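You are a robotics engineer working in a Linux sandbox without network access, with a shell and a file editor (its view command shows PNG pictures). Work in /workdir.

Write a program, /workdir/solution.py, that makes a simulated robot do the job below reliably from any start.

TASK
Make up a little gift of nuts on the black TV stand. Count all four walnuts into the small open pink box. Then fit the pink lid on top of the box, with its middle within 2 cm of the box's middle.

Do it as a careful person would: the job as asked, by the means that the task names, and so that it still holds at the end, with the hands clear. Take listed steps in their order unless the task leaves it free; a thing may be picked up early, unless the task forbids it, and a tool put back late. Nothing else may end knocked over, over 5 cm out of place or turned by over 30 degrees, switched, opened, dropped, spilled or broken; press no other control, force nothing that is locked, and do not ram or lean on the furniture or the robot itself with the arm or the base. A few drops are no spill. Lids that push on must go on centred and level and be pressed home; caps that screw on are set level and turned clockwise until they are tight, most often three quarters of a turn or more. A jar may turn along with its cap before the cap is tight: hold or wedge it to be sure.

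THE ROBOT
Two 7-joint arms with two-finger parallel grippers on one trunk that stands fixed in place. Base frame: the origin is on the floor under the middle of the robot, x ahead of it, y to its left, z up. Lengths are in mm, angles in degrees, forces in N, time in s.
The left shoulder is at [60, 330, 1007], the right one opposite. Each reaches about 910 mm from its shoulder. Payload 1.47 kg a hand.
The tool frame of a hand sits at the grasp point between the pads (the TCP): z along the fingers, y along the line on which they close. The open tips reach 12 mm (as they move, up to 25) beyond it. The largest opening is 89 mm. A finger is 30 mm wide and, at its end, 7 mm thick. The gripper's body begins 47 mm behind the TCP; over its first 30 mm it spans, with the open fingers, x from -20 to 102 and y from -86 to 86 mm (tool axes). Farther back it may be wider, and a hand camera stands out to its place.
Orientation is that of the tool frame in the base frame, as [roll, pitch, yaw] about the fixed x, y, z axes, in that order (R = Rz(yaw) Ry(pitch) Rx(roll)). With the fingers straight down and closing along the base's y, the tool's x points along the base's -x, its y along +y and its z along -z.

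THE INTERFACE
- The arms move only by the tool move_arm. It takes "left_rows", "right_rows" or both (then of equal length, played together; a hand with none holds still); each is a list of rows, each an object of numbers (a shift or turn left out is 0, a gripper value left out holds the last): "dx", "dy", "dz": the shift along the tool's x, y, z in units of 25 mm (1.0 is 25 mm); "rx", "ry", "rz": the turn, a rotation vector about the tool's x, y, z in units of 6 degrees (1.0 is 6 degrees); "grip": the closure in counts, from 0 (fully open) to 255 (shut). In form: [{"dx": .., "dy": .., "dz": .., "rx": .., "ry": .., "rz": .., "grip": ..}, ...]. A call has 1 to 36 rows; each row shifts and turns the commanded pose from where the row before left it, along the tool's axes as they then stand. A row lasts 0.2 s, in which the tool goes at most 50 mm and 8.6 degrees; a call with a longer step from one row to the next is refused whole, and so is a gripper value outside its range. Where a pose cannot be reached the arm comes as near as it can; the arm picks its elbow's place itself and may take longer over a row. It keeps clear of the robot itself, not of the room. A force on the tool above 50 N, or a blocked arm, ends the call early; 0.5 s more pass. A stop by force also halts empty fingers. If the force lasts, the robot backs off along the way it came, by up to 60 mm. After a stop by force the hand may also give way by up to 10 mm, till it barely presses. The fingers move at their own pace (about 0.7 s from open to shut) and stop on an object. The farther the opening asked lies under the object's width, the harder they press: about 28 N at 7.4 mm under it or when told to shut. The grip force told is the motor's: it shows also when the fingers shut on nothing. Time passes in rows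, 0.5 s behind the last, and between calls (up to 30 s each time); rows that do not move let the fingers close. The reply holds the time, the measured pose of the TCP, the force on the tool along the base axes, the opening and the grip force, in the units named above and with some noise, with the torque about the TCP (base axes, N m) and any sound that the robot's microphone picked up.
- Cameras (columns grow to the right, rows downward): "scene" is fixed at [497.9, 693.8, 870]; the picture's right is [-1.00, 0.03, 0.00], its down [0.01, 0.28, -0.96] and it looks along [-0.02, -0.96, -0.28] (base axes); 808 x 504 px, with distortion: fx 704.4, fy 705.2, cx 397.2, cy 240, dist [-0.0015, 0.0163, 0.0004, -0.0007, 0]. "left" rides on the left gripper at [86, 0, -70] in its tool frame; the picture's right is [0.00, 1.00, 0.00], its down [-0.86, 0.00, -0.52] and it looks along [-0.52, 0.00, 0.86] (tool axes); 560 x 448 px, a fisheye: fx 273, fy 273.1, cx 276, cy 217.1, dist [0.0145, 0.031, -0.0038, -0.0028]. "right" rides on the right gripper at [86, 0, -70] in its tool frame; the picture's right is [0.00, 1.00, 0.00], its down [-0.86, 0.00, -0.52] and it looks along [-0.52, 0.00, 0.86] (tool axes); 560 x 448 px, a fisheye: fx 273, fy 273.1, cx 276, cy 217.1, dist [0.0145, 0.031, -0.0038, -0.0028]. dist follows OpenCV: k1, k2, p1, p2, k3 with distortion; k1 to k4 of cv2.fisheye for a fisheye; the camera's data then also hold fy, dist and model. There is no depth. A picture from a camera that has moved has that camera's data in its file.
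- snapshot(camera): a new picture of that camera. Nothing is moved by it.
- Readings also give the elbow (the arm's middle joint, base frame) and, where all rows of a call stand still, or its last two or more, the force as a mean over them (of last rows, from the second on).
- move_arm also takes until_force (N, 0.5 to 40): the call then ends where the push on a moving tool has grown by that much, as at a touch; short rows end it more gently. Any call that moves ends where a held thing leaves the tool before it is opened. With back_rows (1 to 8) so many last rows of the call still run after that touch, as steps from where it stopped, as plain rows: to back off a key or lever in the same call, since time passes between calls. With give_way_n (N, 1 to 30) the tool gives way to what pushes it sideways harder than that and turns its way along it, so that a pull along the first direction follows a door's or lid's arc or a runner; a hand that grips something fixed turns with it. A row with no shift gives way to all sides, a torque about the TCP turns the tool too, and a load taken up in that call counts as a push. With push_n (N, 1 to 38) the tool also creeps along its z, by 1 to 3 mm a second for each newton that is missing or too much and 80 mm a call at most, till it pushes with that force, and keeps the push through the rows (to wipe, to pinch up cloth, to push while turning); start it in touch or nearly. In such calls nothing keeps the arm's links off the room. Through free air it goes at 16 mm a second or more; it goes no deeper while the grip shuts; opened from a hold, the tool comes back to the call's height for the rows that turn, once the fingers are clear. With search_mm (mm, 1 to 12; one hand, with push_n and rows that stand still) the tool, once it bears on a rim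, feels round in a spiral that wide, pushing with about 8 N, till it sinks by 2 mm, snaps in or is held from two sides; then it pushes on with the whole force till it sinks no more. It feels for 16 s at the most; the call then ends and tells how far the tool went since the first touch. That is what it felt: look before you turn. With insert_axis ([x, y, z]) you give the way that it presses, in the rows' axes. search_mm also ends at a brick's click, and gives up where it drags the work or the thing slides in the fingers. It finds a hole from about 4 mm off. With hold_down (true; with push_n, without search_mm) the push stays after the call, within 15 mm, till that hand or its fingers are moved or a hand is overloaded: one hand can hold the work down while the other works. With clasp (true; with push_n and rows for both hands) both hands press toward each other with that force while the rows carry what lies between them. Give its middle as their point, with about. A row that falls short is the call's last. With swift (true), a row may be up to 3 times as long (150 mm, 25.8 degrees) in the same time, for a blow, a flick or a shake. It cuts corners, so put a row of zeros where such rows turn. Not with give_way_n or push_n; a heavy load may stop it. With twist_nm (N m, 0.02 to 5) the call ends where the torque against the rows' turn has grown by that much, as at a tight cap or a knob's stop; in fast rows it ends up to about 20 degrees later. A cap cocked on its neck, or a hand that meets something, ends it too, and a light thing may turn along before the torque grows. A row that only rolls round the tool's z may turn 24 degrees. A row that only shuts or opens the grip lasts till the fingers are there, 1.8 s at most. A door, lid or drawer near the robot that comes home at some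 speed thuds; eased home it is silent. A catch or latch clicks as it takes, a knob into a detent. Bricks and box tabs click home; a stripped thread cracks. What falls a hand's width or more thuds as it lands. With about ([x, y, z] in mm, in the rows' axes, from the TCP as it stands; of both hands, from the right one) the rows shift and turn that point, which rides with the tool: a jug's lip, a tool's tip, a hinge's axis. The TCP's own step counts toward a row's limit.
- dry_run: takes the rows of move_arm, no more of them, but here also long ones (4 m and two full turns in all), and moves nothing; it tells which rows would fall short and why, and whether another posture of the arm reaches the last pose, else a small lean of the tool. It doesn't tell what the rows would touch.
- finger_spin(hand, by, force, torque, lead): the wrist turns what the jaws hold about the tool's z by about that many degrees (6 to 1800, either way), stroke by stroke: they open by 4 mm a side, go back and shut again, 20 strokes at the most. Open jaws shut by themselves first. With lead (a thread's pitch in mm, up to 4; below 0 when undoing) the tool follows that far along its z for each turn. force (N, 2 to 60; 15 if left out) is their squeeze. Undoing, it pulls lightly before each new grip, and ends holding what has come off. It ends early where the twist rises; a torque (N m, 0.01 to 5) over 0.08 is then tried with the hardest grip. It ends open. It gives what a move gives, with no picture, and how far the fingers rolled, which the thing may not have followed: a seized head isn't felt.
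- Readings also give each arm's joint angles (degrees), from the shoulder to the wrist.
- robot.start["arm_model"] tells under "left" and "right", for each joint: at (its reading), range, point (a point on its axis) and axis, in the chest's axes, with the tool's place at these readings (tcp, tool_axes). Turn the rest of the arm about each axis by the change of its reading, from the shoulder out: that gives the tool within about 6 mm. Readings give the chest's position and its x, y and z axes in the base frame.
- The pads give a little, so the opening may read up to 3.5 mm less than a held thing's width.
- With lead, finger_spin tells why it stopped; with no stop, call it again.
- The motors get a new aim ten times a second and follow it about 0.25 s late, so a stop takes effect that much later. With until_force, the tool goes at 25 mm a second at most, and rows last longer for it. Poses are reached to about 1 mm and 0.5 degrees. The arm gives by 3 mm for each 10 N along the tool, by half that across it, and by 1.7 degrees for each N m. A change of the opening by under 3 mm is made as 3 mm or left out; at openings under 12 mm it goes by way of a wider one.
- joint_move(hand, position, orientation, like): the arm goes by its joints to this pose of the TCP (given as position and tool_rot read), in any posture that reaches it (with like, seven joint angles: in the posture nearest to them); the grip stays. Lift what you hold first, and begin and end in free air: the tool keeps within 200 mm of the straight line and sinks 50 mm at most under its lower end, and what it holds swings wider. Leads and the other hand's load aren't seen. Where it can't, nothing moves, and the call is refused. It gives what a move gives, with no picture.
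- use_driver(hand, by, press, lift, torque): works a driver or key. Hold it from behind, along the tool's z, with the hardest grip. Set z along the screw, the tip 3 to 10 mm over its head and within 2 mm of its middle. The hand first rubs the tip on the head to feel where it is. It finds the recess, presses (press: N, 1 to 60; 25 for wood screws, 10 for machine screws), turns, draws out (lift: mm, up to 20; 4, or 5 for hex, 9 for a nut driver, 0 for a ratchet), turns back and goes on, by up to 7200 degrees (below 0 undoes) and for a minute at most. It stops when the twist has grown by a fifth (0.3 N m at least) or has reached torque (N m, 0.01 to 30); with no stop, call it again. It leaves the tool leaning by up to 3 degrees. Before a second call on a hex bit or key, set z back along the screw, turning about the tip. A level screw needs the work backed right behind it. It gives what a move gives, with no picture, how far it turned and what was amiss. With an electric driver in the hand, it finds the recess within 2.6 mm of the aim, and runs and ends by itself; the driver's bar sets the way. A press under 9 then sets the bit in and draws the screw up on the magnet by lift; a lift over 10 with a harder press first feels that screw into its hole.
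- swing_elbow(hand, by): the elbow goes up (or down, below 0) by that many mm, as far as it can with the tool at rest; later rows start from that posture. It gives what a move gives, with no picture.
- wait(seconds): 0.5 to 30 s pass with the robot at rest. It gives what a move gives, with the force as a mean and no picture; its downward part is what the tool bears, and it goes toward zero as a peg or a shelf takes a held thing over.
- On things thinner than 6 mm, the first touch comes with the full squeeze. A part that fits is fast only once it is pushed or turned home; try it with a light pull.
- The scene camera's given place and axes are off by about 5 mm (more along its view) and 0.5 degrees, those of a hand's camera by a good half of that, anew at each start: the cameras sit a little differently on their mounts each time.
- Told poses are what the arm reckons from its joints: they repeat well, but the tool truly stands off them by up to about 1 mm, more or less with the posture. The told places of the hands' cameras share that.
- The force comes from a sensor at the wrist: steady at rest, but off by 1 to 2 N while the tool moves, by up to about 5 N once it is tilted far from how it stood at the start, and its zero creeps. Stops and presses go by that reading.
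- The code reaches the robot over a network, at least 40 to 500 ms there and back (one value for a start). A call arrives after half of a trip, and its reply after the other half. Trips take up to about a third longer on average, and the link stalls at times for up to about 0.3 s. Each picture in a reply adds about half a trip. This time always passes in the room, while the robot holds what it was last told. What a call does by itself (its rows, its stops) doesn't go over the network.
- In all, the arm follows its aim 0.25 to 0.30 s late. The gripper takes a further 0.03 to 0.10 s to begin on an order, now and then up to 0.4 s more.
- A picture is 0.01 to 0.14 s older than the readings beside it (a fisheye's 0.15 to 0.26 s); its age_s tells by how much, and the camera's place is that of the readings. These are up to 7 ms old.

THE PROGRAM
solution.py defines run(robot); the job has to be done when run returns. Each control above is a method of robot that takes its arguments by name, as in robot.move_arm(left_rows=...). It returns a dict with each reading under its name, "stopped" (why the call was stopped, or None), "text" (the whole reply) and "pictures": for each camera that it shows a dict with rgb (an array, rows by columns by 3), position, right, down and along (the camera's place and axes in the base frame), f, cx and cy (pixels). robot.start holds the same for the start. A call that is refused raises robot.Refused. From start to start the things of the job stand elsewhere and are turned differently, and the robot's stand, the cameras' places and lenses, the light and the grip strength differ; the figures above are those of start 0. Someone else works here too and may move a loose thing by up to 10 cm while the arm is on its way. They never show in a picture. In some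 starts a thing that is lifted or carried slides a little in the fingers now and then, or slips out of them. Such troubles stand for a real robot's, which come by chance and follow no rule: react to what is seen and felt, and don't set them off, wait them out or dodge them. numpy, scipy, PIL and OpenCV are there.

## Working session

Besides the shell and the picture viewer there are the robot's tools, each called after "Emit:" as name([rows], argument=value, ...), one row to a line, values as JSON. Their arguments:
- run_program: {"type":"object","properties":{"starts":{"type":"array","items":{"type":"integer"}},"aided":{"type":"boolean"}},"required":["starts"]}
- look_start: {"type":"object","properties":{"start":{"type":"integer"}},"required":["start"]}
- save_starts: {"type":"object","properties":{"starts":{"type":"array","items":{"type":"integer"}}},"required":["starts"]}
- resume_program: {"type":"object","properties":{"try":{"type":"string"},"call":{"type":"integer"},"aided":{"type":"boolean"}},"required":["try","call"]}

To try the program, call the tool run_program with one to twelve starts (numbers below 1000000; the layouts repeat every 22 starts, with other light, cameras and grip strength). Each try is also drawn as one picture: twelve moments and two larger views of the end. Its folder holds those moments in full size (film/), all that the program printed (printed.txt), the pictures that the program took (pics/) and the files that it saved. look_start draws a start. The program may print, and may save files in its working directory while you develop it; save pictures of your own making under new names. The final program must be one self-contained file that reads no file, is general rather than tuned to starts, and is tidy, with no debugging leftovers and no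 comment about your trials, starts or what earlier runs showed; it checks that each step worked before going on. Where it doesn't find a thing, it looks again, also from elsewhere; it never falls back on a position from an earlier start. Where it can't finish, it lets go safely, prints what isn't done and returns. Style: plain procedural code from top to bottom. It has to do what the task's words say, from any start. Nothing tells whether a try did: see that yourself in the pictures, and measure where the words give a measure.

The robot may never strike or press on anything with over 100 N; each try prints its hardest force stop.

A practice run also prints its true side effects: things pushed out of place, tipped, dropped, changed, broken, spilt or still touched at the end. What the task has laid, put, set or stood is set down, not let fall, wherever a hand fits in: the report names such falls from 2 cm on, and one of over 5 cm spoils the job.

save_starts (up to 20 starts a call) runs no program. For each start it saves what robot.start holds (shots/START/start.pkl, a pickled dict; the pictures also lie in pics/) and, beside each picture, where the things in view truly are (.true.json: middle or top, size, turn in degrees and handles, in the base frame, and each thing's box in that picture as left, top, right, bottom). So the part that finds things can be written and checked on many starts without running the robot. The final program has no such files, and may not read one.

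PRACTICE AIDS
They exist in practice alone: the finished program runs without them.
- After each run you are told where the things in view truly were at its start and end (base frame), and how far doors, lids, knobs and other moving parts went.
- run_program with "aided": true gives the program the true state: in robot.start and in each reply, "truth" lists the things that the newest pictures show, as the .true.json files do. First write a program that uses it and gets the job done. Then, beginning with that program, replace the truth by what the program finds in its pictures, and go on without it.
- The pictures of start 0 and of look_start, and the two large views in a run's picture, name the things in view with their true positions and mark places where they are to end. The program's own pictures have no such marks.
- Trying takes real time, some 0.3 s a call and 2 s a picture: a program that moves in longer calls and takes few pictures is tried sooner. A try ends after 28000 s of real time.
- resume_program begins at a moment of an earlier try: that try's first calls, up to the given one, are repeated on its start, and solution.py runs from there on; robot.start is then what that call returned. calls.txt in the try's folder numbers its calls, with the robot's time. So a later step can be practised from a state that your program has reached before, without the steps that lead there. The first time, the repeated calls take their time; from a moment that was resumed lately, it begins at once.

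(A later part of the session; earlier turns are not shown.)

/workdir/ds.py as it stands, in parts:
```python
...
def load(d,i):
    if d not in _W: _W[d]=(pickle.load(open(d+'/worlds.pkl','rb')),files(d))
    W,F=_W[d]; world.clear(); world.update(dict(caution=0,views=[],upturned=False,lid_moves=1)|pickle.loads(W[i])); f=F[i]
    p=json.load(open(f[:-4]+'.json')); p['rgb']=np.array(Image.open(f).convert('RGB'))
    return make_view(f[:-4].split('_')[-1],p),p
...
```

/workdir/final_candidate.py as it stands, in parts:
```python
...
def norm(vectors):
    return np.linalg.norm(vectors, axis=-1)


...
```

Emit:
run_program(starts=[312,313,314,315,316,317,318,319,320,321,322,323])

```text
start 312: the program ran to its end; ended at 336 s after 211 calls; force stops 0; side effects: none; picture: runs/038_start312/film.png
truly, at the start (base frame, mm): walnut middle [679.0, -14.0, 487.0], turned -135.0 degrees; bead box middle [551.0, 206.0, 498.0], turned -29.0 degrees; walnut middle [615.0, -7.0, 487.0], turned -135.0 degrees; walnut middle [651.0, 57.0, 487.0], turned -135.0 degrees; walnut middle [590.0, 81.0, 487.0], turned 172.0 degrees; bead box lid middle [688.0, 279.0, 468.0], turned -33.0 degrees; pedestal bowl middle [783.0, -93.0, 537.0], turned -69.0 degrees; glass paperweight middle [674.0, -151.0, 491.0], turned -69.0 degrees; tablet case middle [633.0, 31.0, 466.0], turned -61.0 degrees; old telephone handset middle [764.0, -240.0, 504.0], turned -57.0 degrees; slim telephone middle [764.0, -240.0, 475.0], turned -57.0 degrees
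truly, at the end (base frame, mm): bead box middle [557.0, 198.0, 498.0], turned -29.0 degrees; bead box lid middle [558.0, 198.0, 532.0], turned -29.0 degrees
Done: the walnuts are in the box and the lid is pressed home.

start 313: the program ran to its end; ended at 391 s after 253 calls; force stops 0; side effects: none; picture: runs/038_start313/film.png
truly, at the start (base frame, mm): walnut middle [679.0, -155.0, 487.0], turned -135.0 degrees; bead box middle [660.0, 110.0, 498.0], turned -111.0 degrees; walnut middle [615.0, -148.0, 487.0], turned -135.0 degrees; walnut middle [651.0, -85.0, 487.0], turned -135.0 degrees; walnut middle [621.0, -45.0, 487.0], turned -152.0 degrees; bead box lid middle [606.0, 240.0, 468.0], turned -153.0 degrees; glass paperweight middle [674.0, -292.0, 491.0], turned -69.0 degrees; pedestal bowl middle [783.0, -235.0, 537.0], turned -69.0 degrees; old telephone handset middle [764.0, -381.0, 504.0], turned -57.0 degrees; tablet case middle [633.0, -110.0, 466.0], turned -61.0 degrees; slim telephone middle [764.0, -381.0, 475.0], turned -57.0 degrees
truly, at the end (base frame, mm): bead box middle [663.0, 111.0, 498.0], turned -110.0 degrees; bead box lid middle [663.0, 110.0, 532.0], turned -110.0 degrees
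truly, parts that move: disc tray slides from 0 (shut) to 135 (open) mm: 0 at the start, 0 to 0 on the way, 0 at the end; disc player eject button slides from 0 (shut) to 2 (open) mm: -0 at the start, -0 to -0 on the way, -0 at the end
Done: the walnuts are in the box and the lid is pressed home.

start 314: the program ran to its end; ended at 350 s after 234 calls; force stops 0; side effects: none; picture: runs/038_start314/film.png
truly, at the start (base frame, mm): walnut middle [714.0, -49.0, 487.0], turned -135.0 degrees; bead box middle [588.0, 190.0, 498.0], turned 24.0 degrees; walnut middle [651.0, -42.0, 487.0], turned -135.0 degrees; walnut middle [686.0, 21.0, 487.0], turned -135.0 degrees; walnut middle [629.0, 35.0, 487.0], turned -135.0 degrees; bead box lid middle [705.0, 309.0, 468.0], turned 0.0 degrees; glass paperweight middle [710.0, -186.0, 491.0], turned -69.0 degrees; pedestal bowl middle [818.0, -129.0, 537.0], turned -69.0 degrees; old telephone handset middle [799.0, -275.0, 504.0], turned -57.0 degrees; slim telephone middle [799.0, -275.0, 475.0], turned -57.0 degrees; tablet case middle [669.0, -4.0, 466.0], turned -61.0 degrees
truly, at the end (base frame, mm): bead box middle [595.0, 199.0, 498.0], turned 18.0 degrees; bead box lid middle [595.0, 199.0, 532.0], turned 18.0 degrees; small photo frame middle [250.0, 629.0, 1096.0], turned -45.0 degrees; keepsake plaque middle [126.0, 689.0, 1094.0], turned -49.0 degrees
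truly, parts that move: disc tray slides from 0 (shut) to 135 (open) mm: 0 at the start, 0 to 0 on the way, 0 at the end
Setback: the lid is not where it was.
Done: the walnuts are in the box and the lid is pressed home.

start 315: the program ran to its end; ended at 462 s after 251 calls; force stops 0; side effects: none; picture: runs/038_start315/film.png
truly, at the start (base frame, mm): walnut middle [679.0, -155.0, 487.0], turned -135.0 degrees; bead box middle [488.0, 190.0, 498.0], turned 45.0 degrees; walnut middle [615.0, -148.0, 487.0], turned -135.0 degrees; walnut middle [651.0, -85.0, 487.0], turned -135.0 degrees; walnut middle [594.0, -71.0, 487.0], turned -135.0 degrees; bead box lid middle [721.0, 174.0, 468.0], turned 56.0 degrees; tablet case middle [633.0, -110.0, 466.0], turned -61.0 degrees; glass paperweight middle [674.0, -292.0, 491.0], turned -69.0 degrees; pedestal bowl middle [783.0, -235.0, 537.0], turned -69.0 degrees; old telephone handset middle [764.0, -381.0, 504.0], turned -57.0 degrees
truly, at the end (base frame, mm): bead box middle [491.0, 195.0, 498.0], turned 47.0 degrees; bead box lid middle [492.0, 195.0, 532.0], turned 47.0 degrees
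truly, parts that move: disc player eject button slides from 0 (shut) to 2 (open) mm: -0 at the start, -0 to -0 on the way, -0 at the end; disc tray slides from 0 (shut) to 135 (open) mm: 0 at the start, 0 to 0 on the way, 0 at the end
Done: the walnuts are in the box and the lid is pressed home.

start 316: the program ran to its end; ended at 335 s after 245 calls; force stops 0; side effects: none; picture: runs/038_start316/film.png
truly, at the start (base frame, mm): walnut middle [470.0, -290.0, 487.0], turned 180.0 degrees; bead box middle [731.0, -1.0, 498.0], turned -157.0 degrees; walnut middle [430.0, -240.0, 487.0], turned 180.0 degrees; walnut middle [520.0, -184.0, 487.0], turned -80.0 degrees; walnut middle [470.0, -170.0, 487.0], turned 180.0 degrees; bead box lid middle [619.0, 78.0, 468.0], turned -80.0 degrees; old telephone handset middle [370.0, -510.0, 504.0], turned -102.0 degrees; slim telephone middle [370.0, -510.0, 475.0], turned -102.0 degrees; glass paperweight middle [370.0, -384.0, 491.0], turned -114.0 degrees; pedestal bowl middle [487.0, -420.0, 537.0], turned -114.0 degrees
truly, at the end (base frame, mm): bead box middle [737.0, -5.0, 498.0], turned -157.0 degrees; bead box lid middle [737.0, -6.0, 532.0], turned 23.0 degrees; old telephone handset middle [370.0, -510.0, 504.0], turned -102.0 degrees; pedestal bowl middle [487.0, -420.0, 537.0], turned -114.0 degrees; glass paperweight middle [370.0, -384.0, 491.0], turned -114.0 degrees
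truly, parts that move: disc player eject button slides from 0 (shut) to 2 (open) mm: -0 at the start, -0 to -0 on the way, -0 at the end; disc tray slides from 0 (shut) to 135 (open) mm: 0 at the start, 0 to 0 on the way, 0 at the end
Setback: the lid is not where it was.
Setback: no hand can get there to lay the lid on the box.
Done: the walnuts are in the box and the lid is pressed home.

start 317: the program ran to its end; ended at 317 s after 213 calls; force stops 0; side effects: none; picture: runs/038_start317/film.png
truly, at the start (base frame, mm): walnut middle [679.0, -85.0, 487.0], turned -135.0 degrees; bead box middle [584.0, 151.0, 498.0], turned -178.0 degrees; walnut middle [615.0, -78.0, 487.0], turned -135.0 degrees; walnut middle [651.0, -14.0, 487.0], turned -135.0 degrees; walnut middle [587.0, -7.0, 487.0], turned -29.0 degrees; bead box lid middle [636.0, 303.0, 468.0], turned 76.0 degrees; pedestal bowl middle [783.0, -164.0, 537.0], turned -69.0 degrees; glass paperweight middle [674.0, -222.0, 491.0], turned -69.0 degrees; tablet case middle [633.0, -39.0, 466.0], turned -61.0 degrees; old telephone handset middle [764.0, -310.0, 504.0], turned -57.0 degrees; slim telephone middle [764.0, -310.0, 475.0], turned -57.0 degrees
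truly, at the end (base frame, mm): bead box middle [590.0, 155.0, 498.0], turned -178.0 degrees; bead box lid middle [591.0, 155.0, 532.0], turned 2.0 degrees
truly, parts that move: disc player eject button slides from 0 (shut) to 2 (open) mm: -0 at the start, -0 to -0 on the way, -0 at the end; disc player play button slides from 0 (shut) to 2 (open) mm: -0 at the start, -0 to -0 on the way, -0 at the end
Done: the walnuts are in the box and the lid is pressed home.

start 318: the program ran to its end; ended at 428 s after 219 calls; force stops 0; side effects: none; picture: runs/038_start318/film.png
truly, at the start (base frame, mm): walnut middle [470.0, -290.0, 487.0], turned 180.0 degrees; bead box middle [608.0, 83.0, 498.0], turned 142.0 degrees; walnut middle [430.0, -240.0, 487.0], turned 180.0 degrees; walnut middle [500.0, -220.0, 487.0], turned 180.0 degrees; walnut middle [487.0, -163.0, 487.0], turned -176.0 degrees; bead box lid middle [687.0, -48.0, 468.0], turned 113.0 degrees; pedestal bowl middle [487.0, -420.0, 537.0], turned -114.0 degrees; glass paperweight middle [370.0, -384.0, 491.0], turned -114.0 degrees; tablet case middle [470.0, -226.0, 466.0], turned -106.0 degrees; old telephone handset middle [370.0, -510.0, 504.0], turned -102.0 degrees; slim telephone middle [370.0, -510.0, 475.0], turned -102.0 degrees; book middle [473.0, -304.0, 335.0], turned -22.0 degrees; book middle [473.0, -304.0, 317.0], turned -27.0 degrees
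truly, at the end (base frame, mm): bead box middle [613.0, 74.0, 498.0], turned 142.0 degrees; bead box lid middle [614.0, 75.0, 532.0], turned 142.0 degrees; old telephone handset middle [370.0, -510.0, 504.0], turned -102.0 degrees; pedestal bowl middle [487.0, -420.0, 537.0], turned -114.0 degrees; glass paperweight middle [370.0, -384.0, 491.0], turned -114.0 degrees
truly, parts that move: disc tray slides from 0 (shut) to 135 (open) mm: 0 at the start, 0 to 0 on the way, 0 at the end
Done: the walnuts are in the box and the lid is pressed home.

start 319: the program ran to its end; ended at 331 s after 208 calls; force stops 0; side effects: none; picture: runs/038_start319/film.png
truly, at the start (base frame, mm): walnut middle [608.0, -85.0, 487.0], turned -135.0 degrees; bead box middle [523.0, 127.0, 498.0], turned -163.0 degrees; walnut middle [544.0, -78.0, 487.0], turned -135.0 degrees; walnut middle [580.0, -14.0, 487.0], turned -135.0 degrees; walnut middle [513.0, -27.0, 487.0], turned -37.0 degrees; bead box lid middle [460.0, 237.0, 468.0], turned -166.0 degrees; pedestal bowl middle [712.0, -164.0, 537.0], turned -69.0 degrees; glass paperweight middle [604.0, -222.0, 491.0], turned -69.0 degrees; old telephone handset middle [693.0, -310.0, 504.0], turned -57.0 degrees; slim telephone middle [693.0, -310.0, 475.0], turned -57.0 degrees; tablet case middle [562.0, -39.0, 466.0], turned -61.0 degrees
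truly, at the end (base frame, mm): bead box middle [534.0, 131.0, 498.0], turned -162.0 degrees; bead box lid middle [534.0, 131.0, 532.0], turned -162.0 degrees; small photo frame middle [144.0, 594.0, 1096.0], turned -45.0 degrees
truly, parts that move: disc tray slides from 0 (shut) to 135 (open) mm: 0 at the start, 0 to 0 on the way, 0 at the end
Done: the walnuts are in the box and the lid is pressed home.

start 320: the program ran to its end; ended at 289 s after 202 calls; force stops 0; side effects: none; picture: runs/038_start320/film.png
truly, at the start (base frame, mm): walnut middle [679.0, -85.0, 487.0], turned -135.0 degrees; bead box middle [543.0, 236.0, 498.0], turned 66.0 degrees; walnut middle [615.0, -78.0, 487.0], turned -135.0 degrees; walnut middle [651.0, -14.0, 487.0], turned -135.0 degrees; walnut middle [578.0, -6.0, 487.0], turned -111.0 degrees; bead box lid middle [695.0, 224.0, 468.0], turned 20.0 degrees; pedestal bowl middle [783.0, -164.0, 537.0], turned -69.0 degrees; glass paperweight middle [674.0, -222.0, 491.0], turned -69.0 degrees; tablet case middle [633.0, -40.0, 466.0], turned -61.0 degrees; old telephone handset middle [764.0, -311.0, 504.0], turned -57.0 degrees; slim telephone middle [764.0, -311.0, 475.0], turned -57.0 degrees
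truly, at the end (base frame, mm): bead box middle [541.0, 236.0, 498.0], turned 66.0 degrees; bead box lid middle [540.0, 235.0, 532.0], turned 66.0 degrees; small photo frame middle [215.0, 594.0, 1096.0], turned -45.0 degrees; keepsake plaque middle [90.0, 654.0, 1094.0], turned -49.0 degrees
truly, parts that move: disc tray slides from 0 (shut) to 135 (open) mm: 0 at the start, 0 to 0 on the way, 0 at the end; disc player eject button slides from 0 (shut) to 2 (open) mm: -0 at the start, -0 to -0 on the way, -0 at the end
Setback: the lid is not where it was.
Done: the walnuts are in the box and the lid is pressed home.

start 321: the program ran to its end; ended at 359 s after 214 calls; force stops 0; side effects: none; picture: runs/038_start321/film.png
truly, at the start (base frame, mm): walnut middle [643.0, -49.0, 487.0], turned -135.0 degrees; bead box middle [649.0, 171.0, 498.0], turned -55.0 degrees; walnut middle [580.0, -42.0, 487.0], turned -135.0 degrees; walnut middle [615.0, 21.0, 487.0], turned -135.0 degrees; walnut middle [559.0, 35.0, 487.0], turned -135.0 degrees; bead box lid middle [565.0, 311.0, 468.0], turned 156.0 degrees; pedestal bowl middle [747.0, -129.0, 537.0], turned -69.0 degrees; glass paperweight middle [639.0, -186.0, 491.0], turned -69.0 degrees; old telephone handset middle [729.0, -275.0, 504.0], turned -57.0 degrees; slim telephone middle [729.0, -275.0, 475.0], turned -57.0 degrees; tablet case middle [598.0, -4.0, 466.0], turned -61.0 degrees
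truly, at the end (base frame, mm): bead box middle [659.0, 168.0, 498.0], turned -54.0 degrees; bead box lid middle [660.0, 168.0, 532.0], turned 125.0 degrees
truly, parts that move: disc tray slides from 0 (shut) to 135 (open) mm: 0 at the start, 0 to 0 on the way, 0 at the end
Done: the walnuts are in the box and the lid is pressed home.

start 322: the program ran to its end; ended at 401 s after 256 calls; force stops 0; side effects: none; picture: runs/038_start322/film.png
truly, at the start (base frame, mm): walnut middle [714.0, -49.0, 487.0], turned -135.0 degrees; bead box middle [570.0, 211.0, 498.0], turned -154.0 degrees; walnut middle [651.0, -42.0, 487.0], turned -135.0 degrees; walnut middle [686.0, 21.0, 487.0], turned -135.0 degrees; walnut middle [639.0, 45.0, 487.0], turned 19.0 degrees; bead box lid middle [687.0, 304.0, 468.0], turned 75.0 degrees; glass paperweight middle [710.0, -186.0, 491.0], turned -69.0 degrees; tablet case middle [669.0, -4.0, 466.0], turned -61.0 degrees; pedestal bowl middle [818.0, -129.0, 537.0], turned -69.0 degrees
truly, at the end (base frame, mm): bead box middle [567.0, 208.0, 498.0], turned -154.0 degrees; bead box lid middle [568.0, 207.0, 532.0], turned 26.0 degrees; small photo frame middle [250.0, 629.0, 1096.0], turned -45.0 degrees; keepsake plaque middle [126.0, 689.0, 1094.0], turned -49.0 degrees
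truly, parts that move: disc tray slides from 0 (shut) to 135 (open) mm: 0 at the start, 0 to 0 on the way, 0 at the end; disc player eject button slides from 0 (shut) to 2 (open) mm: -0 at the start, -0 to -0 on the way, -0 at the end
Setback: the lid is not where it was.
Done: the walnuts are in the box and the lid is pressed home.

start 323: the program ran to its end; ended at 422 s after 269 calls; force stops 0; side effects: none; picture: runs/038_start323/film.png
truly, at the start (base frame, mm): walnut middle [679.0, -155.0, 487.0], turned -135.0 degrees; bead box middle [655.0, 230.0, 498.0], turned 22.0 degrees; walnut middle [615.0, -148.0, 487.0], turned -135.0 degrees; walnut middle [651.0, -85.0, 487.0], turned -135.0 degrees; walnut middle [590.0, -102.0, 487.0], turned 136.0 degrees; bead box lid middle [528.0, 134.0, 468.0], turned 159.0 degrees
truly, at the end (base frame, mm): bead box middle [662.0, 235.0, 498.0], turned 23.0 degrees; bead box lid middle [663.0, 235.0, 532.0], turned -157.0 degrees
truly, parts that move: disc tray slides from 0 (shut) to 135 (open) mm: 0 at the start, 0 to 0 on the way, 0 at the end; disc player eject button slides from 0 (shut) to 2 (open) mm: -0 at the start, -0 to -0 on the way, -0 at the end; disc player play button slides from 0 (shut) to 2 (open) mm: -0 at the start, -0 to -0 on the way, -0 at the end
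Setback: the lid is not where it was.
Done: the walnuts are in the box and the lid is pressed home.
```

```bash
cd /workdir && ls runs/038_start312/pics | head -6; ls runs/038_start312/pics | wc -l; ls runs/038_start312/film; f=$(ls runs/038_start312/pics/*.json | sed -n 20p); cat $f | head -c 700; echo; sed -n '1,6p' runs/038_start312/calls.txt | cut -c1-150
```

```text
000_left.json
000_left.png
000_right.json
000_right.png
000_scene.json
000_scene.png
76
00_0s.png
01_18s.png
02_44s.png
03_66s.png
04_89s.png
05_107s.png
06_134s.png
07_159s.png
08_202s.png
09_240s.png
10_298s.png
11_336s.png
{"position": [539.2, 121.5, 602.2], "right": [0.8661, 0.4999, -0.0009], "down": [0.2432, -0.4198, 0.8744], "along": [0.4367, -0.7576, -0.4851], "f": 273.0, "cx": 276.0, "cy": 217.1, "fy": 273.1, "dist": [0.0145, 0.031, -0.0038, -0.0028], "model": "fisheye", "age_s": 0.226}
1 6.0 s joint_move
2 8.2 s joint_move
3 10.3 s joint_move
4 12.2 s joint_move
5 14.1 s joint_move
6 15.3 s joint_move
```

```bash
cd /workdir && cat > verify.py <<'EOF'
import sys, glob, json, numpy as np, cv2
run = sys.argv[1]
boxes = {312:(551,206),313:(660,110),314:(588,190),315:(488,190),316:(731,-1),317:(584,151),318:(608,83),319:(523,127),320:(543,236),321:(649,171),322:(570,211),323:(655,230)}
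rows = []
for s,(bx,by) in boxes.items():
    tiles = []
    for f in sorted(glob.glob(f'runs/{run}_start{s}/pics/*.json')):
        if 'scene' in f or 'true' in f: continue
        c = json.load(open(f)); im = cv2.imread(f[:-5]+'.png')
        R = np.array([c['right'],c['down'],c['along']]); e = np.array(c['position'])
        p = np.array([bx,by,520.]); d = e-p
        if d[2] < 0.72*np.linalg.norm(d) or np.linalg.norm(d) > 330: continue
        l = R@(p-e); th = np.arctan2(np.hypot(*l[:2]), l[2])
        if th > 0.75: continue
        uv = np.array([c['cx'],c['cy']]) + c['f']*th*l[:2]/np.hypot(*l[:2])
        r = c['f']*68/np.linalg.norm(d)
        M = np.array([[75/r,0,75-75/r*uv[0]],[0,75/r,75-75/r*uv[1]]])
        t = cv2.warpAffine(im, M, (150,150), flags=cv2.INTER_CUBIC)
        t = (255*(t/255.)**0.6).astype(np.uint8)
        cv2.putText(t, '%d %s'%(s, f.split('/')[-1][:3]), (2,12), 0, 0.42, (0,255,255), 1)
        tiles.append(t)
    tiles = tiles[-8:-3] if len(sys.argv) < 3 else tiles[-5:]
    tiles += [np.zeros((150,150,3),np.uint8)]*(5-len(tiles))
    rows.append(np.hstack(tiles))
cv2.imwrite('m1.png', np.hstack([np.vstack(rows[:6]), np.vstack(rows[6:])]))
ends = []
for s in boxes:
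    im = cv2.imread(sorted(glob.glob(f'runs/{run}_start{s}/film/*.png'))[-1]); im = cv2.resize(im, (500,312), interpolation=cv2.INTER_AREA)
    cv2.putText(im, str(s), (4,18), 0, 0.6, (0,255,255), 2); ends.append(im)
cv2.imwrite('m2.png', np.vstack([np.hstack(ends[i:i+3]) for i in range(0,12,3)]))
EOF
python verify.py 038
```

```text
(no output)
```

View /workdir/m1.png

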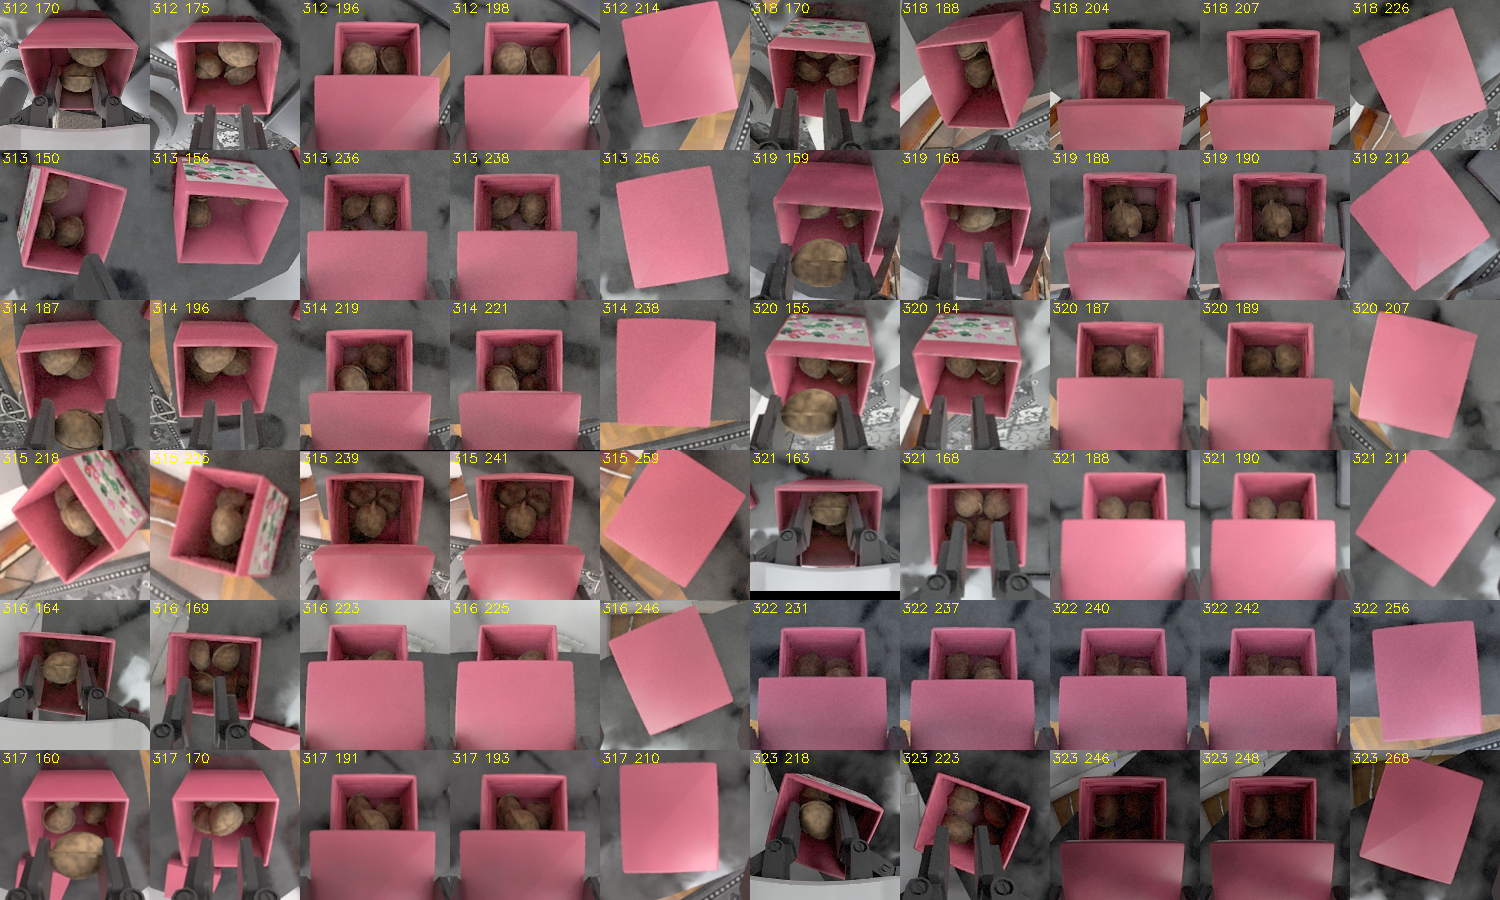

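View /workdir/m2.png

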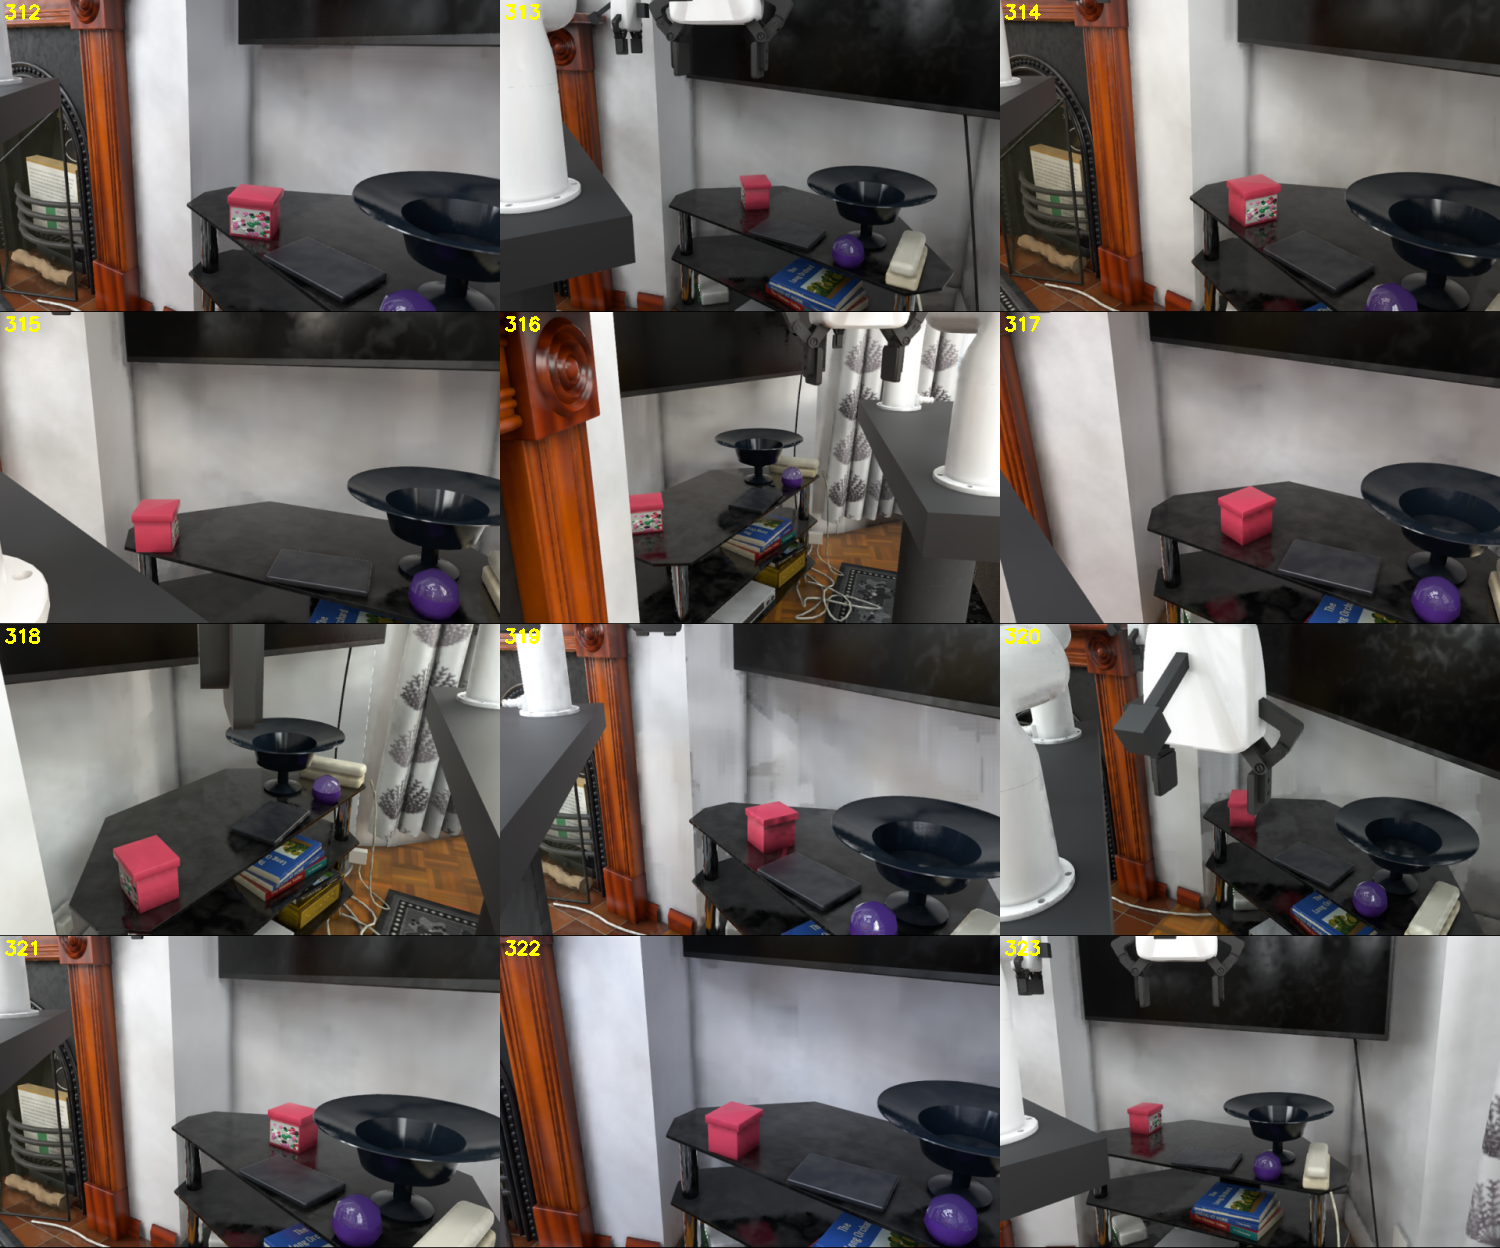

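Emit:
run_program(starts=[324,325,326,327,328,329,330,331,332,333,334,335])

```text
start 324: the program ran to its end; ended at 391 s after 253 calls; force stops 0; side effects: none; picture: runs/039_start324/film.png
truly, at the start (base frame, mm): walnut middle [679.0, -155.0, 487.0], turned -135.0 degrees; bead box middle [686.0, 51.0, 498.0], turned -93.0 degrees; walnut middle [615.0, -148.0, 487.0], turned -135.0 degrees; walnut middle [651.0, -85.0, 487.0], turned -135.0 degrees; walnut middle [594.0, -71.0, 487.0], turned -135.0 degrees; bead box lid middle [602.0, 157.0, 468.0], turned -127.0 degrees; glass paperweight middle [674.0, -292.0, 491.0], turned -69.0 degrees; pedestal bowl middle [783.0, -235.0, 537.0], turned -69.0 degrees; old telephone handset middle [764.0, -381.0, 504.0], turned -57.0 degrees; slim telephone middle [764.0, -381.0, 475.0], turned -57.0 degrees; tablet case middle [633.0, -110.0, 466.0], turned -61.0 degrees
truly, at the end (base frame, mm): walnut middle [700.0, 60.0, 480.0], turned 56.0 degrees; bead box middle [681.0, 49.0, 498.0], turned -103.0 degrees; walnut middle [663.0, 51.0, 501.0], turned -89.0 degrees; bead box lid middle [682.0, 49.0, 532.0], turned -103.0 degrees
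truly, parts that move: disc player eject button slides from 0 (shut) to 2 (open) mm: -0 at the start, -0 to -0 on the way, -0 at the end; disc tray slides from 0 (shut) to 135 (open) mm: 0 at the start, 0 to 0 on the way, 0 at the end
Done: the walnuts are in the box and the lid is pressed home.

start 325: the program ran to its end; ended at 329 s after 216 calls; force stops 0; side effects: none; picture: runs/039_start325/film.png
truly, at the start (base frame, mm): walnut middle [643.0, -120.0, 487.0], turned -135.0 degrees; bead box middle [496.0, 162.0, 498.0], turned 95.0 degrees; walnut middle [580.0, -113.0, 487.0], turned -135.0 degrees; walnut middle [615.0, -49.0, 487.0], turned -135.0 degrees; walnut middle [549.0, -29.0, 487.0], turned 147.0 degrees; bead box lid middle [579.0, 244.0, 468.0], turned 43.0 degrees; glass paperweight middle [639.0, -257.0, 491.0], turned -69.0 degrees; tablet case middle [598.0, -75.0, 466.0], turned -61.0 degrees; pedestal bowl middle [747.0, -199.0, 537.0], turned -69.0 degrees; old telephone handset middle [729.0, -346.0, 504.0], turned -57.0 degrees; slim telephone middle [729.0, -346.0, 475.0], turned -57.0 degrees
truly, at the end (base frame, mm): bead box middle [494.0, 169.0, 498.0], turned 95.0 degrees; bead box lid middle [493.0, 169.0, 532.0], turned 95.0 degrees; small photo frame middle [180.0, 559.0, 1096.0], turned -45.0 degrees
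truly, parts that move: disc tray slides from 0 (shut) to 135 (open) mm: 0 at the start, 0 to 0 on the way, 0 at the end
Done: the walnuts are in the box and the lid is pressed home.

start 326: the program ran to its end; ended at 369 s after 231 calls; force stops 0; side effects: none; picture: runs/039_start326/film.png
truly, at the start (base frame, mm): walnut middle [643.0, -120.0, 487.0], turned -135.0 degrees; bead box middle [620.0, 172.0, 498.0], turned 127.0 degrees; walnut middle [580.0, -113.0, 487.0], turned -135.0 degrees; walnut middle [615.0, -49.0, 487.0], turned -135.0 degrees; walnut middle [538.0, -40.0, 487.0], turned -114.0 degrees; bead box lid middle [499.0, 221.0, 468.0], turned -95.0 degrees; pedestal bowl middle [747.0, -199.0, 537.0], turned -69.0 degrees; glass paperweight middle [639.0, -257.0, 491.0], turned -69.0 degrees; tablet case middle [598.0, -75.0, 466.0], turned -61.0 degrees; old telephone handset middle [729.0, -346.0, 504.0], turned -57.0 degrees; slim telephone middle [729.0, -346.0, 475.0], turned -57.0 degrees
truly, at the end (base frame, mm): bead box middle [627.0, 167.0, 498.0], turned 128.0 degrees; bead box lid middle [628.0, 167.0, 532.0], turned 128.0 degrees; small photo frame middle [180.0, 559.0, 1096.0], turned -45.0 degrees
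truly, parts that move: disc tray slides from 0 (shut) to 135 (open) mm: 0 at the start, 0 to 0 on the way, 0 at the end; disc player eject button slides from 0 (shut) to 2 (open) mm: -0 at the start, -0 to -0 on the way, -0 at the end
Done: the walnuts are in the box and the lid is pressed home.

start 327: the program ran to its end; ended at 468 s after 250 calls; force stops 0; side effects: none; picture: runs/039_start327/film.png
truly, at the start (base frame, mm): walnut middle [643.0, -120.0, 487.0], turned -135.0 degrees; bead box middle [651.0, 92.0, 498.0], turned 51.0 degrees; walnut middle [580.0, -113.0, 487.0], turned -135.0 degrees; walnut middle [615.0, -49.0, 487.0], turned -135.0 degrees; walnut middle [568.0, -26.0, 487.0], turned 67.0 degrees; bead box lid middle [519.0, 72.0, 468.0], turned 140.0 degrees; pedestal bowl middle [747.0, -199.0, 537.0], turned -69.0 degrees; glass paperweight middle [639.0, -257.0, 491.0], turned -69.0 degrees; old telephone handset middle [729.0, -346.0, 504.0], turned -57.0 degrees; tablet case middle [598.0, -75.0, 466.0], turned -61.0 degrees; slim telephone middle [729.0, -346.0, 475.0], turned -57.0 degrees
truly, at the end (base frame, mm): bead box middle [680.0, 81.0, 498.0], turned 53.0 degrees; bead box lid middle [681.0, 81.0, 532.0], turned -127.0 degrees; small photo frame middle [180.0, 559.0, 1096.0], turned -45.0 degrees
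truly, parts that move: disc tray slides from 0 (shut) to 135 (open) mm: 0 at the start, 0 to 0 on the way, 0 at the end; disc player eject button slides from 0 (shut) to 2 (open) mm: -0 at the start, -0 to -0 on the way, -0 at the end
Setback: the lid is not where it was.
Done: the walnuts are in the box and the lid is pressed home.

start 328: the program ran to its end; ended at 408 s after 250 calls; force stops 0; side effects: none; picture: runs/039_start328/film.png
truly, at the start (base frame, mm): walnut middle [643.0, -120.0, 487.0], turned -135.0 degrees; bead box middle [486.0, 236.0, 498.0], turned -58.0 degrees; walnut middle [580.0, -113.0, 487.0], turned -135.0 degrees; walnut middle [615.0, -49.0, 487.0], turned -135.0 degrees; walnut middle [569.0, -15.0, 487.0], turned 32.0 degrees; bead box lid middle [683.0, 164.0, 468.0], turned -10.0 degrees; pedestal bowl middle [747.0, -199.0, 537.0], turned -69.0 degrees; glass paperweight middle [639.0, -257.0, 491.0], turned -69.0 degrees; old telephone handset middle [729.0, -346.0, 504.0], turned -57.0 degrees; tablet case middle [598.0, -75.0, 466.0], turned -61.0 degrees; slim telephone middle [729.0, -346.0, 475.0], turned -57.0 degrees
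truly, at the end (base frame, mm): bead box middle [485.0, 238.0, 498.0], turned -59.0 degrees; bead box lid middle [486.0, 238.0, 532.0], turned 121.0 degrees
truly, parts that move: disc tray slides from 0 (shut) to 135 (open) mm: 0 at the start, 0 to 0 on the way, 0 at the end
Setback: the fingers missed the lid.
Done: the walnuts are in the box and the lid is pressed home.

start 329: the program ran to its end; ended at 390 s after 261 calls; force stops 0; side effects: none; picture: runs/039_start329/film.png
truly, at the start (base frame, mm): walnut middle [420.0, -340.0, 487.0], turned 180.0 degrees; bead box middle [534.0, -91.0, 498.0], turned 16.0 degrees; walnut middle [380.0, -290.0, 487.0], turned 180.0 degrees; walnut middle [450.0, -270.0, 487.0], turned 180.0 degrees; walnut middle [452.0, -218.0, 487.0], turned -45.0 degrees; bead box lid middle [673.0, -89.0, 468.0], turned 10.0 degrees; pedestal bowl middle [437.0, -470.0, 537.0], turned -114.0 degrees; glass paperweight middle [320.0, -434.0, 491.0], turned -114.0 degrees; old telephone handset middle [320.0, -560.0, 504.0], turned -102.0 degrees; tablet case middle [420.0, -276.0, 466.0], turned -106.0 degrees; slim telephone middle [320.0, -560.0, 475.0], turned -102.0 degrees
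truly, at the end (base frame, mm): walnut middle [540.0, -108.0, 487.0], turned -36.0 degrees; bead box middle [547.0, -90.0, 498.0], turned 17.0 degrees; walnut middle [570.0, -99.0, 479.0], turned 164.0 degrees; bead box lid middle [547.0, -89.0, 532.0], turned 17.0 degrees; pedestal bowl middle [437.0, -470.0, 537.0], turned -114.0 degrees; glass paperweight middle [320.0, -434.0, 491.0], turned -114.0 degrees; old telephone handset middle [320.0, -560.0, 504.0], turned -102.0 degrees
truly, parts that move: disc tray slides from 0 (shut) to 135 (open) mm: 0 at the start, 0 to 0 on the way, 0 at the end
Done: the walnuts are in the box and the lid is pressed home.

start 330: the program ran to its end; ended at 305 s after 212 calls; force stops 0; side effects: none; picture: runs/039_start330/film.png
truly, at the start (base frame, mm): walnut middle [470.0, -290.0, 487.0], turned 180.0 degrees; bead box middle [569.0, -20.0, 498.0], turned 153.0 degrees; walnut middle [430.0, -240.0, 487.0], turned 180.0 degrees; walnut middle [500.0, -220.0, 487.0], turned 180.0 degrees; walnut middle [470.0, -170.0, 487.0], turned 180.0 degrees; bead box lid middle [707.0, 25.0, 468.0], turned 36.0 degrees; old telephone handset middle [370.0, -510.0, 504.0], turned -102.0 degrees; slim telephone middle [370.0, -510.0, 475.0], turned -102.0 degrees; glass paperweight middle [370.0, -384.0, 491.0], turned -114.0 degrees; pedestal bowl middle [487.0, -420.0, 537.0], turned -114.0 degrees
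truly, at the end (base frame, mm): bead box middle [581.0, -21.0, 498.0], turned 152.0 degrees; bead box lid middle [582.0, -22.0, 532.0], turned 152.0 degrees; keepsake plaque middle [577.0, 648.0, 1094.0], turned -94.0 degrees; old telephone handset middle [370.0, -510.0, 504.0], turned -102.0 degrees; pedestal bowl middle [487.0, -420.0, 537.0], turned -114.0 degrees; glass paperweight middle [370.0, -384.0, 491.0], turned -114.0 degrees
truly, parts that move: disc tray slides from 0 (shut) to 135 (open) mm: 0 at the start, 0 to 0 on the way, 0 at the end
Done: the walnuts are in the box and the lid is pressed home.

start 331: the program ran to its end; ended at 459 s after 239 calls; force stops 0; side effects: none; picture: runs/039_start331/film.png
truly, at the start (base frame, mm): walnut middle [679.0, -155.0, 487.0], turned -135.0 degrees; bead box middle [523.0, 198.0, 498.0], turned 47.0 degrees; walnut middle [615.0, -148.0, 487.0], turned -135.0 degrees; walnut middle [651.0, -85.0, 487.0], turned -135.0 degrees; walnut middle [594.0, -71.0, 487.0], turned -135.0 degrees; bead box lid middle [672.0, 185.0, 468.0], turned 139.0 degrees; tablet case middle [633.0, -110.0, 466.0], turned -61.0 degrees; glass paperweight middle [674.0, -292.0, 491.0], turned -69.0 degrees; pedestal bowl middle [783.0, -235.0, 537.0], turned -69.0 degrees; old telephone handset middle [764.0, -381.0, 504.0], turned -57.0 degrees
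truly, at the end (base frame, mm): bead box middle [526.0, 195.0, 498.0], turned 48.0 degrees; bead box lid middle [528.0, 194.0, 532.0], turned -132.0 degrees; small photo frame middle [215.0, 523.0, 1096.0], turned -45.0 degrees
truly, parts that move: disc player eject button slides from 0 (shut) to 2 (open) mm: -0 at the start, -0 to -0 on the way, -0 at the end; disc tray slides from 0 (shut) to 135 (open) mm: 0 at the start, 0 to 0 on the way, 0 at the end
Setback: the lid is not where it was.
Done: the walnuts are in the box and the lid is pressed home.

start 332: the program ran to its end; ended at 471 s after 324 calls; force stops 0; side effects: none; picture: runs/039_start332/film.png
truly, at the start (base frame, mm): walnut middle [679.0, -155.0, 487.0], turned -135.0 degrees; bead box middle [733.0, 188.0, 498.0], turned 71.0 degrees; walnut middle [615.0, -148.0, 487.0], turned -135.0 degrees; walnut middle [630.0, -44.0, 487.0], turned -97.0 degrees; walnut middle [588.0, -105.0, 487.0], turned 37.0 degrees; bead box lid middle [620.0, 113.0, 468.0], turned -117.0 degrees; glass paperweight middle [674.0, -292.0, 491.0], turned -69.0 degrees; pedestal bowl middle [783.0, -235.0, 537.0], turned -69.0 degrees; old telephone handset middle [764.0, -381.0, 504.0], turned -57.0 degrees; tablet case middle [633.0, -110.0, 466.0], turned -61.0 degrees; slim telephone middle [764.0, -381.0, 475.0], turned -57.0 degrees
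truly, at the end (base frame, mm): bead box middle [722.0, 186.0, 498.0], turned 49.0 degrees; bead box lid middle [724.0, 186.0, 532.0], turned -131.0 degrees; small photo frame middle [215.0, 523.0, 1096.0], turned -45.0 degrees
truly, parts that move: disc tray slides from 0 (shut) to 135 (open) mm: 0 at the start, 0 to 0 on the way, 0 at the end; disc player eject button slides from 0 (shut) to 2 (open) mm: -0 at the start, -0 to -0 on the way, -0 at the end; disc player play button slides from 0 (shut) to 2 (open) mm: -0 at the start, -0 to -0 on the way, -0 at the end
Setback: the fingers missed the lid.
Done: the walnuts are in the box and the lid is pressed home.

start 333: the program ran to its end; ended at 381 s after 249 calls; force stops 0; side effects: none; picture: runs/039_start333/film.png
truly, at the start (base frame, mm): walnut middle [643.0, -49.0, 487.0], turned -135.0 degrees; bead box middle [631.0, 212.0, 498.0], turned 88.0 degrees; walnut middle [580.0, -42.0, 487.0], turned -135.0 degrees; walnut middle [615.0, 21.0, 487.0], turned -135.0 degrees; walnut middle [559.0, 35.0, 487.0], turned -135.0 degrees; bead box lid middle [530.0, 321.0, 468.0], turned 73.0 degrees; glass paperweight middle [639.0, -186.0, 491.0], turned -69.0 degrees; pedestal bowl middle [747.0, -129.0, 537.0], turned -69.0 degrees; tablet case middle [598.0, -4.0, 466.0], turned -61.0 degrees; old telephone handset middle [729.0, -275.0, 504.0], turned -57.0 degrees
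truly, at the end (base frame, mm): bead box middle [640.0, 213.0, 498.0], turned 66.0 degrees; bead box lid middle [641.0, 213.0, 532.0], turned 66.0 degrees; small photo frame middle [180.0, 629.0, 1096.0], turned -45.0 degrees; keepsake plaque middle [55.0, 689.0, 1094.0], turned -49.0 degrees
truly, parts that move: disc player play button slides from 0 (shut) to 2 (open) mm: -0 at the start, -0 to -0 on the way, -0 at the end; disc tray slides from 0 (shut) to 135 (open) mm: 0 at the start, 0 to 0 on the way, 0 at the end
Done: the walnuts are in the box and the lid is pressed home.

start 334: the program ran to its end; ended at 322 s after 197 calls; force stops 0; side effects: none; picture: runs/039_start334/film.png
truly, at the start (base frame, mm): walnut middle [679.0, -14.0, 487.0], turned -135.0 degrees; bead box middle [551.0, 206.0, 498.0], turned -29.0 degrees; walnut middle [615.0, -7.0, 487.0], turned -135.0 degrees; walnut middle [651.0, 57.0, 487.0], turned -135.0 degrees; walnut middle [590.0, 81.0, 487.0], turned 172.0 degrees; bead box lid middle [688.0, 279.0, 468.0], turned -33.0 degrees; pedestal bowl middle [783.0, -93.0, 537.0], turned -69.0 degrees; glass paperweight middle [674.0, -151.0, 491.0], turned -69.0 degrees; old telephone handset middle [764.0, -240.0, 504.0], turned -57.0 degrees; tablet case middle [633.0, 31.0, 466.0], turned -61.0 degrees; slim telephone middle [764.0, -240.0, 475.0], turned -57.0 degrees
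truly, at the end (base frame, mm): bead box middle [550.0, 202.0, 498.0], turned -28.0 degrees; bead box lid middle [551.0, 202.0, 532.0], turned -28.0 degrees; keepsake plaque middle [90.0, 725.0, 1094.0], turned -49.0 degrees
truly, parts that move: disc tray slides from 0 (shut) to 135 (open) mm: 0 at the start, 0 to 0 on the way, 0 at the end; disc player play button slides from 0 (shut) to 2 (open) mm: -0 at the start, -0 to -0 on the way, -0 at the end
Done: the walnuts are in the box and the lid is pressed home.

start 335: the program ran to its end; ended at 396 s after 250 calls; force stops 0; side effects: none; picture: runs/039_start335/film.png
truly, at the start (base frame, mm): walnut middle [679.0, -155.0, 487.0], turned -135.0 degrees; bead box middle [660.0, 110.0, 498.0], turned -111.0 degrees; walnut middle [615.0, -148.0, 487.0], turned -135.0 degrees; walnut middle [651.0, -85.0, 487.0], turned -135.0 degrees; walnut middle [621.0, -45.0, 487.0], turned -152.0 degrees; bead box lid middle [606.0, 240.0, 468.0], turned -153.0 degrees; tablet case middle [633.0, -110.0, 466.0], turned -61.0 degrees; glass paperweight middle [674.0, -292.0, 491.0], turned -69.0 degrees; pedestal bowl middle [783.0, -235.0, 537.0], turned -69.0 degrees; old telephone handset middle [764.0, -381.0, 504.0], turned -57.0 degrees
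truly, at the end (base frame, mm): bead box middle [665.0, 106.0, 498.0], turned -111.0 degrees; bead box lid middle [665.0, 105.0, 532.0], turned -112.0 degrees; small photo frame middle [215.0, 523.0, 1096.0], turned -45.0 degrees
truly, parts that move: disc tray slides from 0 (shut) to 135 (open) mm: 0 at the start, 0 to 0 on the way, 0 at the end; disc player eject button slides from 0 (shut) to 2 (open) mm: -0 at the start, -0 to -0 on the way, -0 at the end
Done: the walnuts are in the box and the lid is pressed home.
```

```bash
cd /workdir && sed -i 's/^boxes = .*/boxes = {324:(684,50),325:(496,162),326:(620,172),327:(660,88),328:(486,236),329:(534,-91),330:(569,-20),331:(523,198),332:(727,187),333:(635,212),334:(551,206),335:(660,110)}/' verify.py && python verify.py 039 && python - <<'EOF'
import cv2, numpy as np
a=cv2.imread('m1.png'); b=cv2.imread('m2.png')
cv2.imwrite('m1.png', np.vstack([cv2.resize(a,None,fx=.8,fy=.8,interpolation=cv2.INTER_AREA), cv2.resize(b,None,fx=.8,fy=.8,interpolation=cv2.INTER_AREA)]))
EOF
for s in 327 328 332; do echo == $s; ls runs/039_start$s/pics/*.png | sed 's/.*\///; s/.png//' | tr '\n' ' '; echo; grep -v "joint_move$" runs/039_start$s/calls.txt | grep -iE "stop|force" | head -5 | cut -c1-200; done; md5sum solution.py
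```

```text
== 327
000_left 000_right 000_scene 019_left 027_left 034_left 039_left 045_left 051_left 055_left 065_left 069_left 075_left 084_left 088_left 097_left 101_left 107_left 115_left 119_left 134_left 140_left 146_left 151_left 156_left 164_left 167_left 180_left 192_left 196_left 202_left 208_left 215_left 222_left 229_left 231_left 252_left 258_left 281_left 286_left 
== 328
000_left 000_right 000_scene 016_left 023_left 028_left 033_left 039_left 048_left 052_left 062_left 066_left 072_left 081_left 085_left 094_left 099_left 105_left 113_left 117_left 126_left 131_left 136_left 145_left 148_left 157_left 161_left 166_left 173_left 185_left 192_left 196_left 199_left 206_left 213_left 219_left 226_left 228_left 234_left 240_left 242_left 258_left 263_left 280_left 284_left 
== 332
000_left 000_right 000_scene 020_left 027_left 034_left 041_left 050_left 056_left 060_left 070_left 074_left 079_left 088_left 091_left 101_left 105_left 110_left 119_left 122_left 133_left 136_left 142_left 160_right 167_right 173_right 179_right 182_right 192_right 206_left 209_left 218_left 221_left 227_left 236_left 244_left 253_left 261_left 267_left 270_left 274_left 277_left 283_left 290_left 296_left 298_left 317_left 323_left 350_left 356_left 
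34e6c97440ba6fa0627a736679f12fed  solution.py
```

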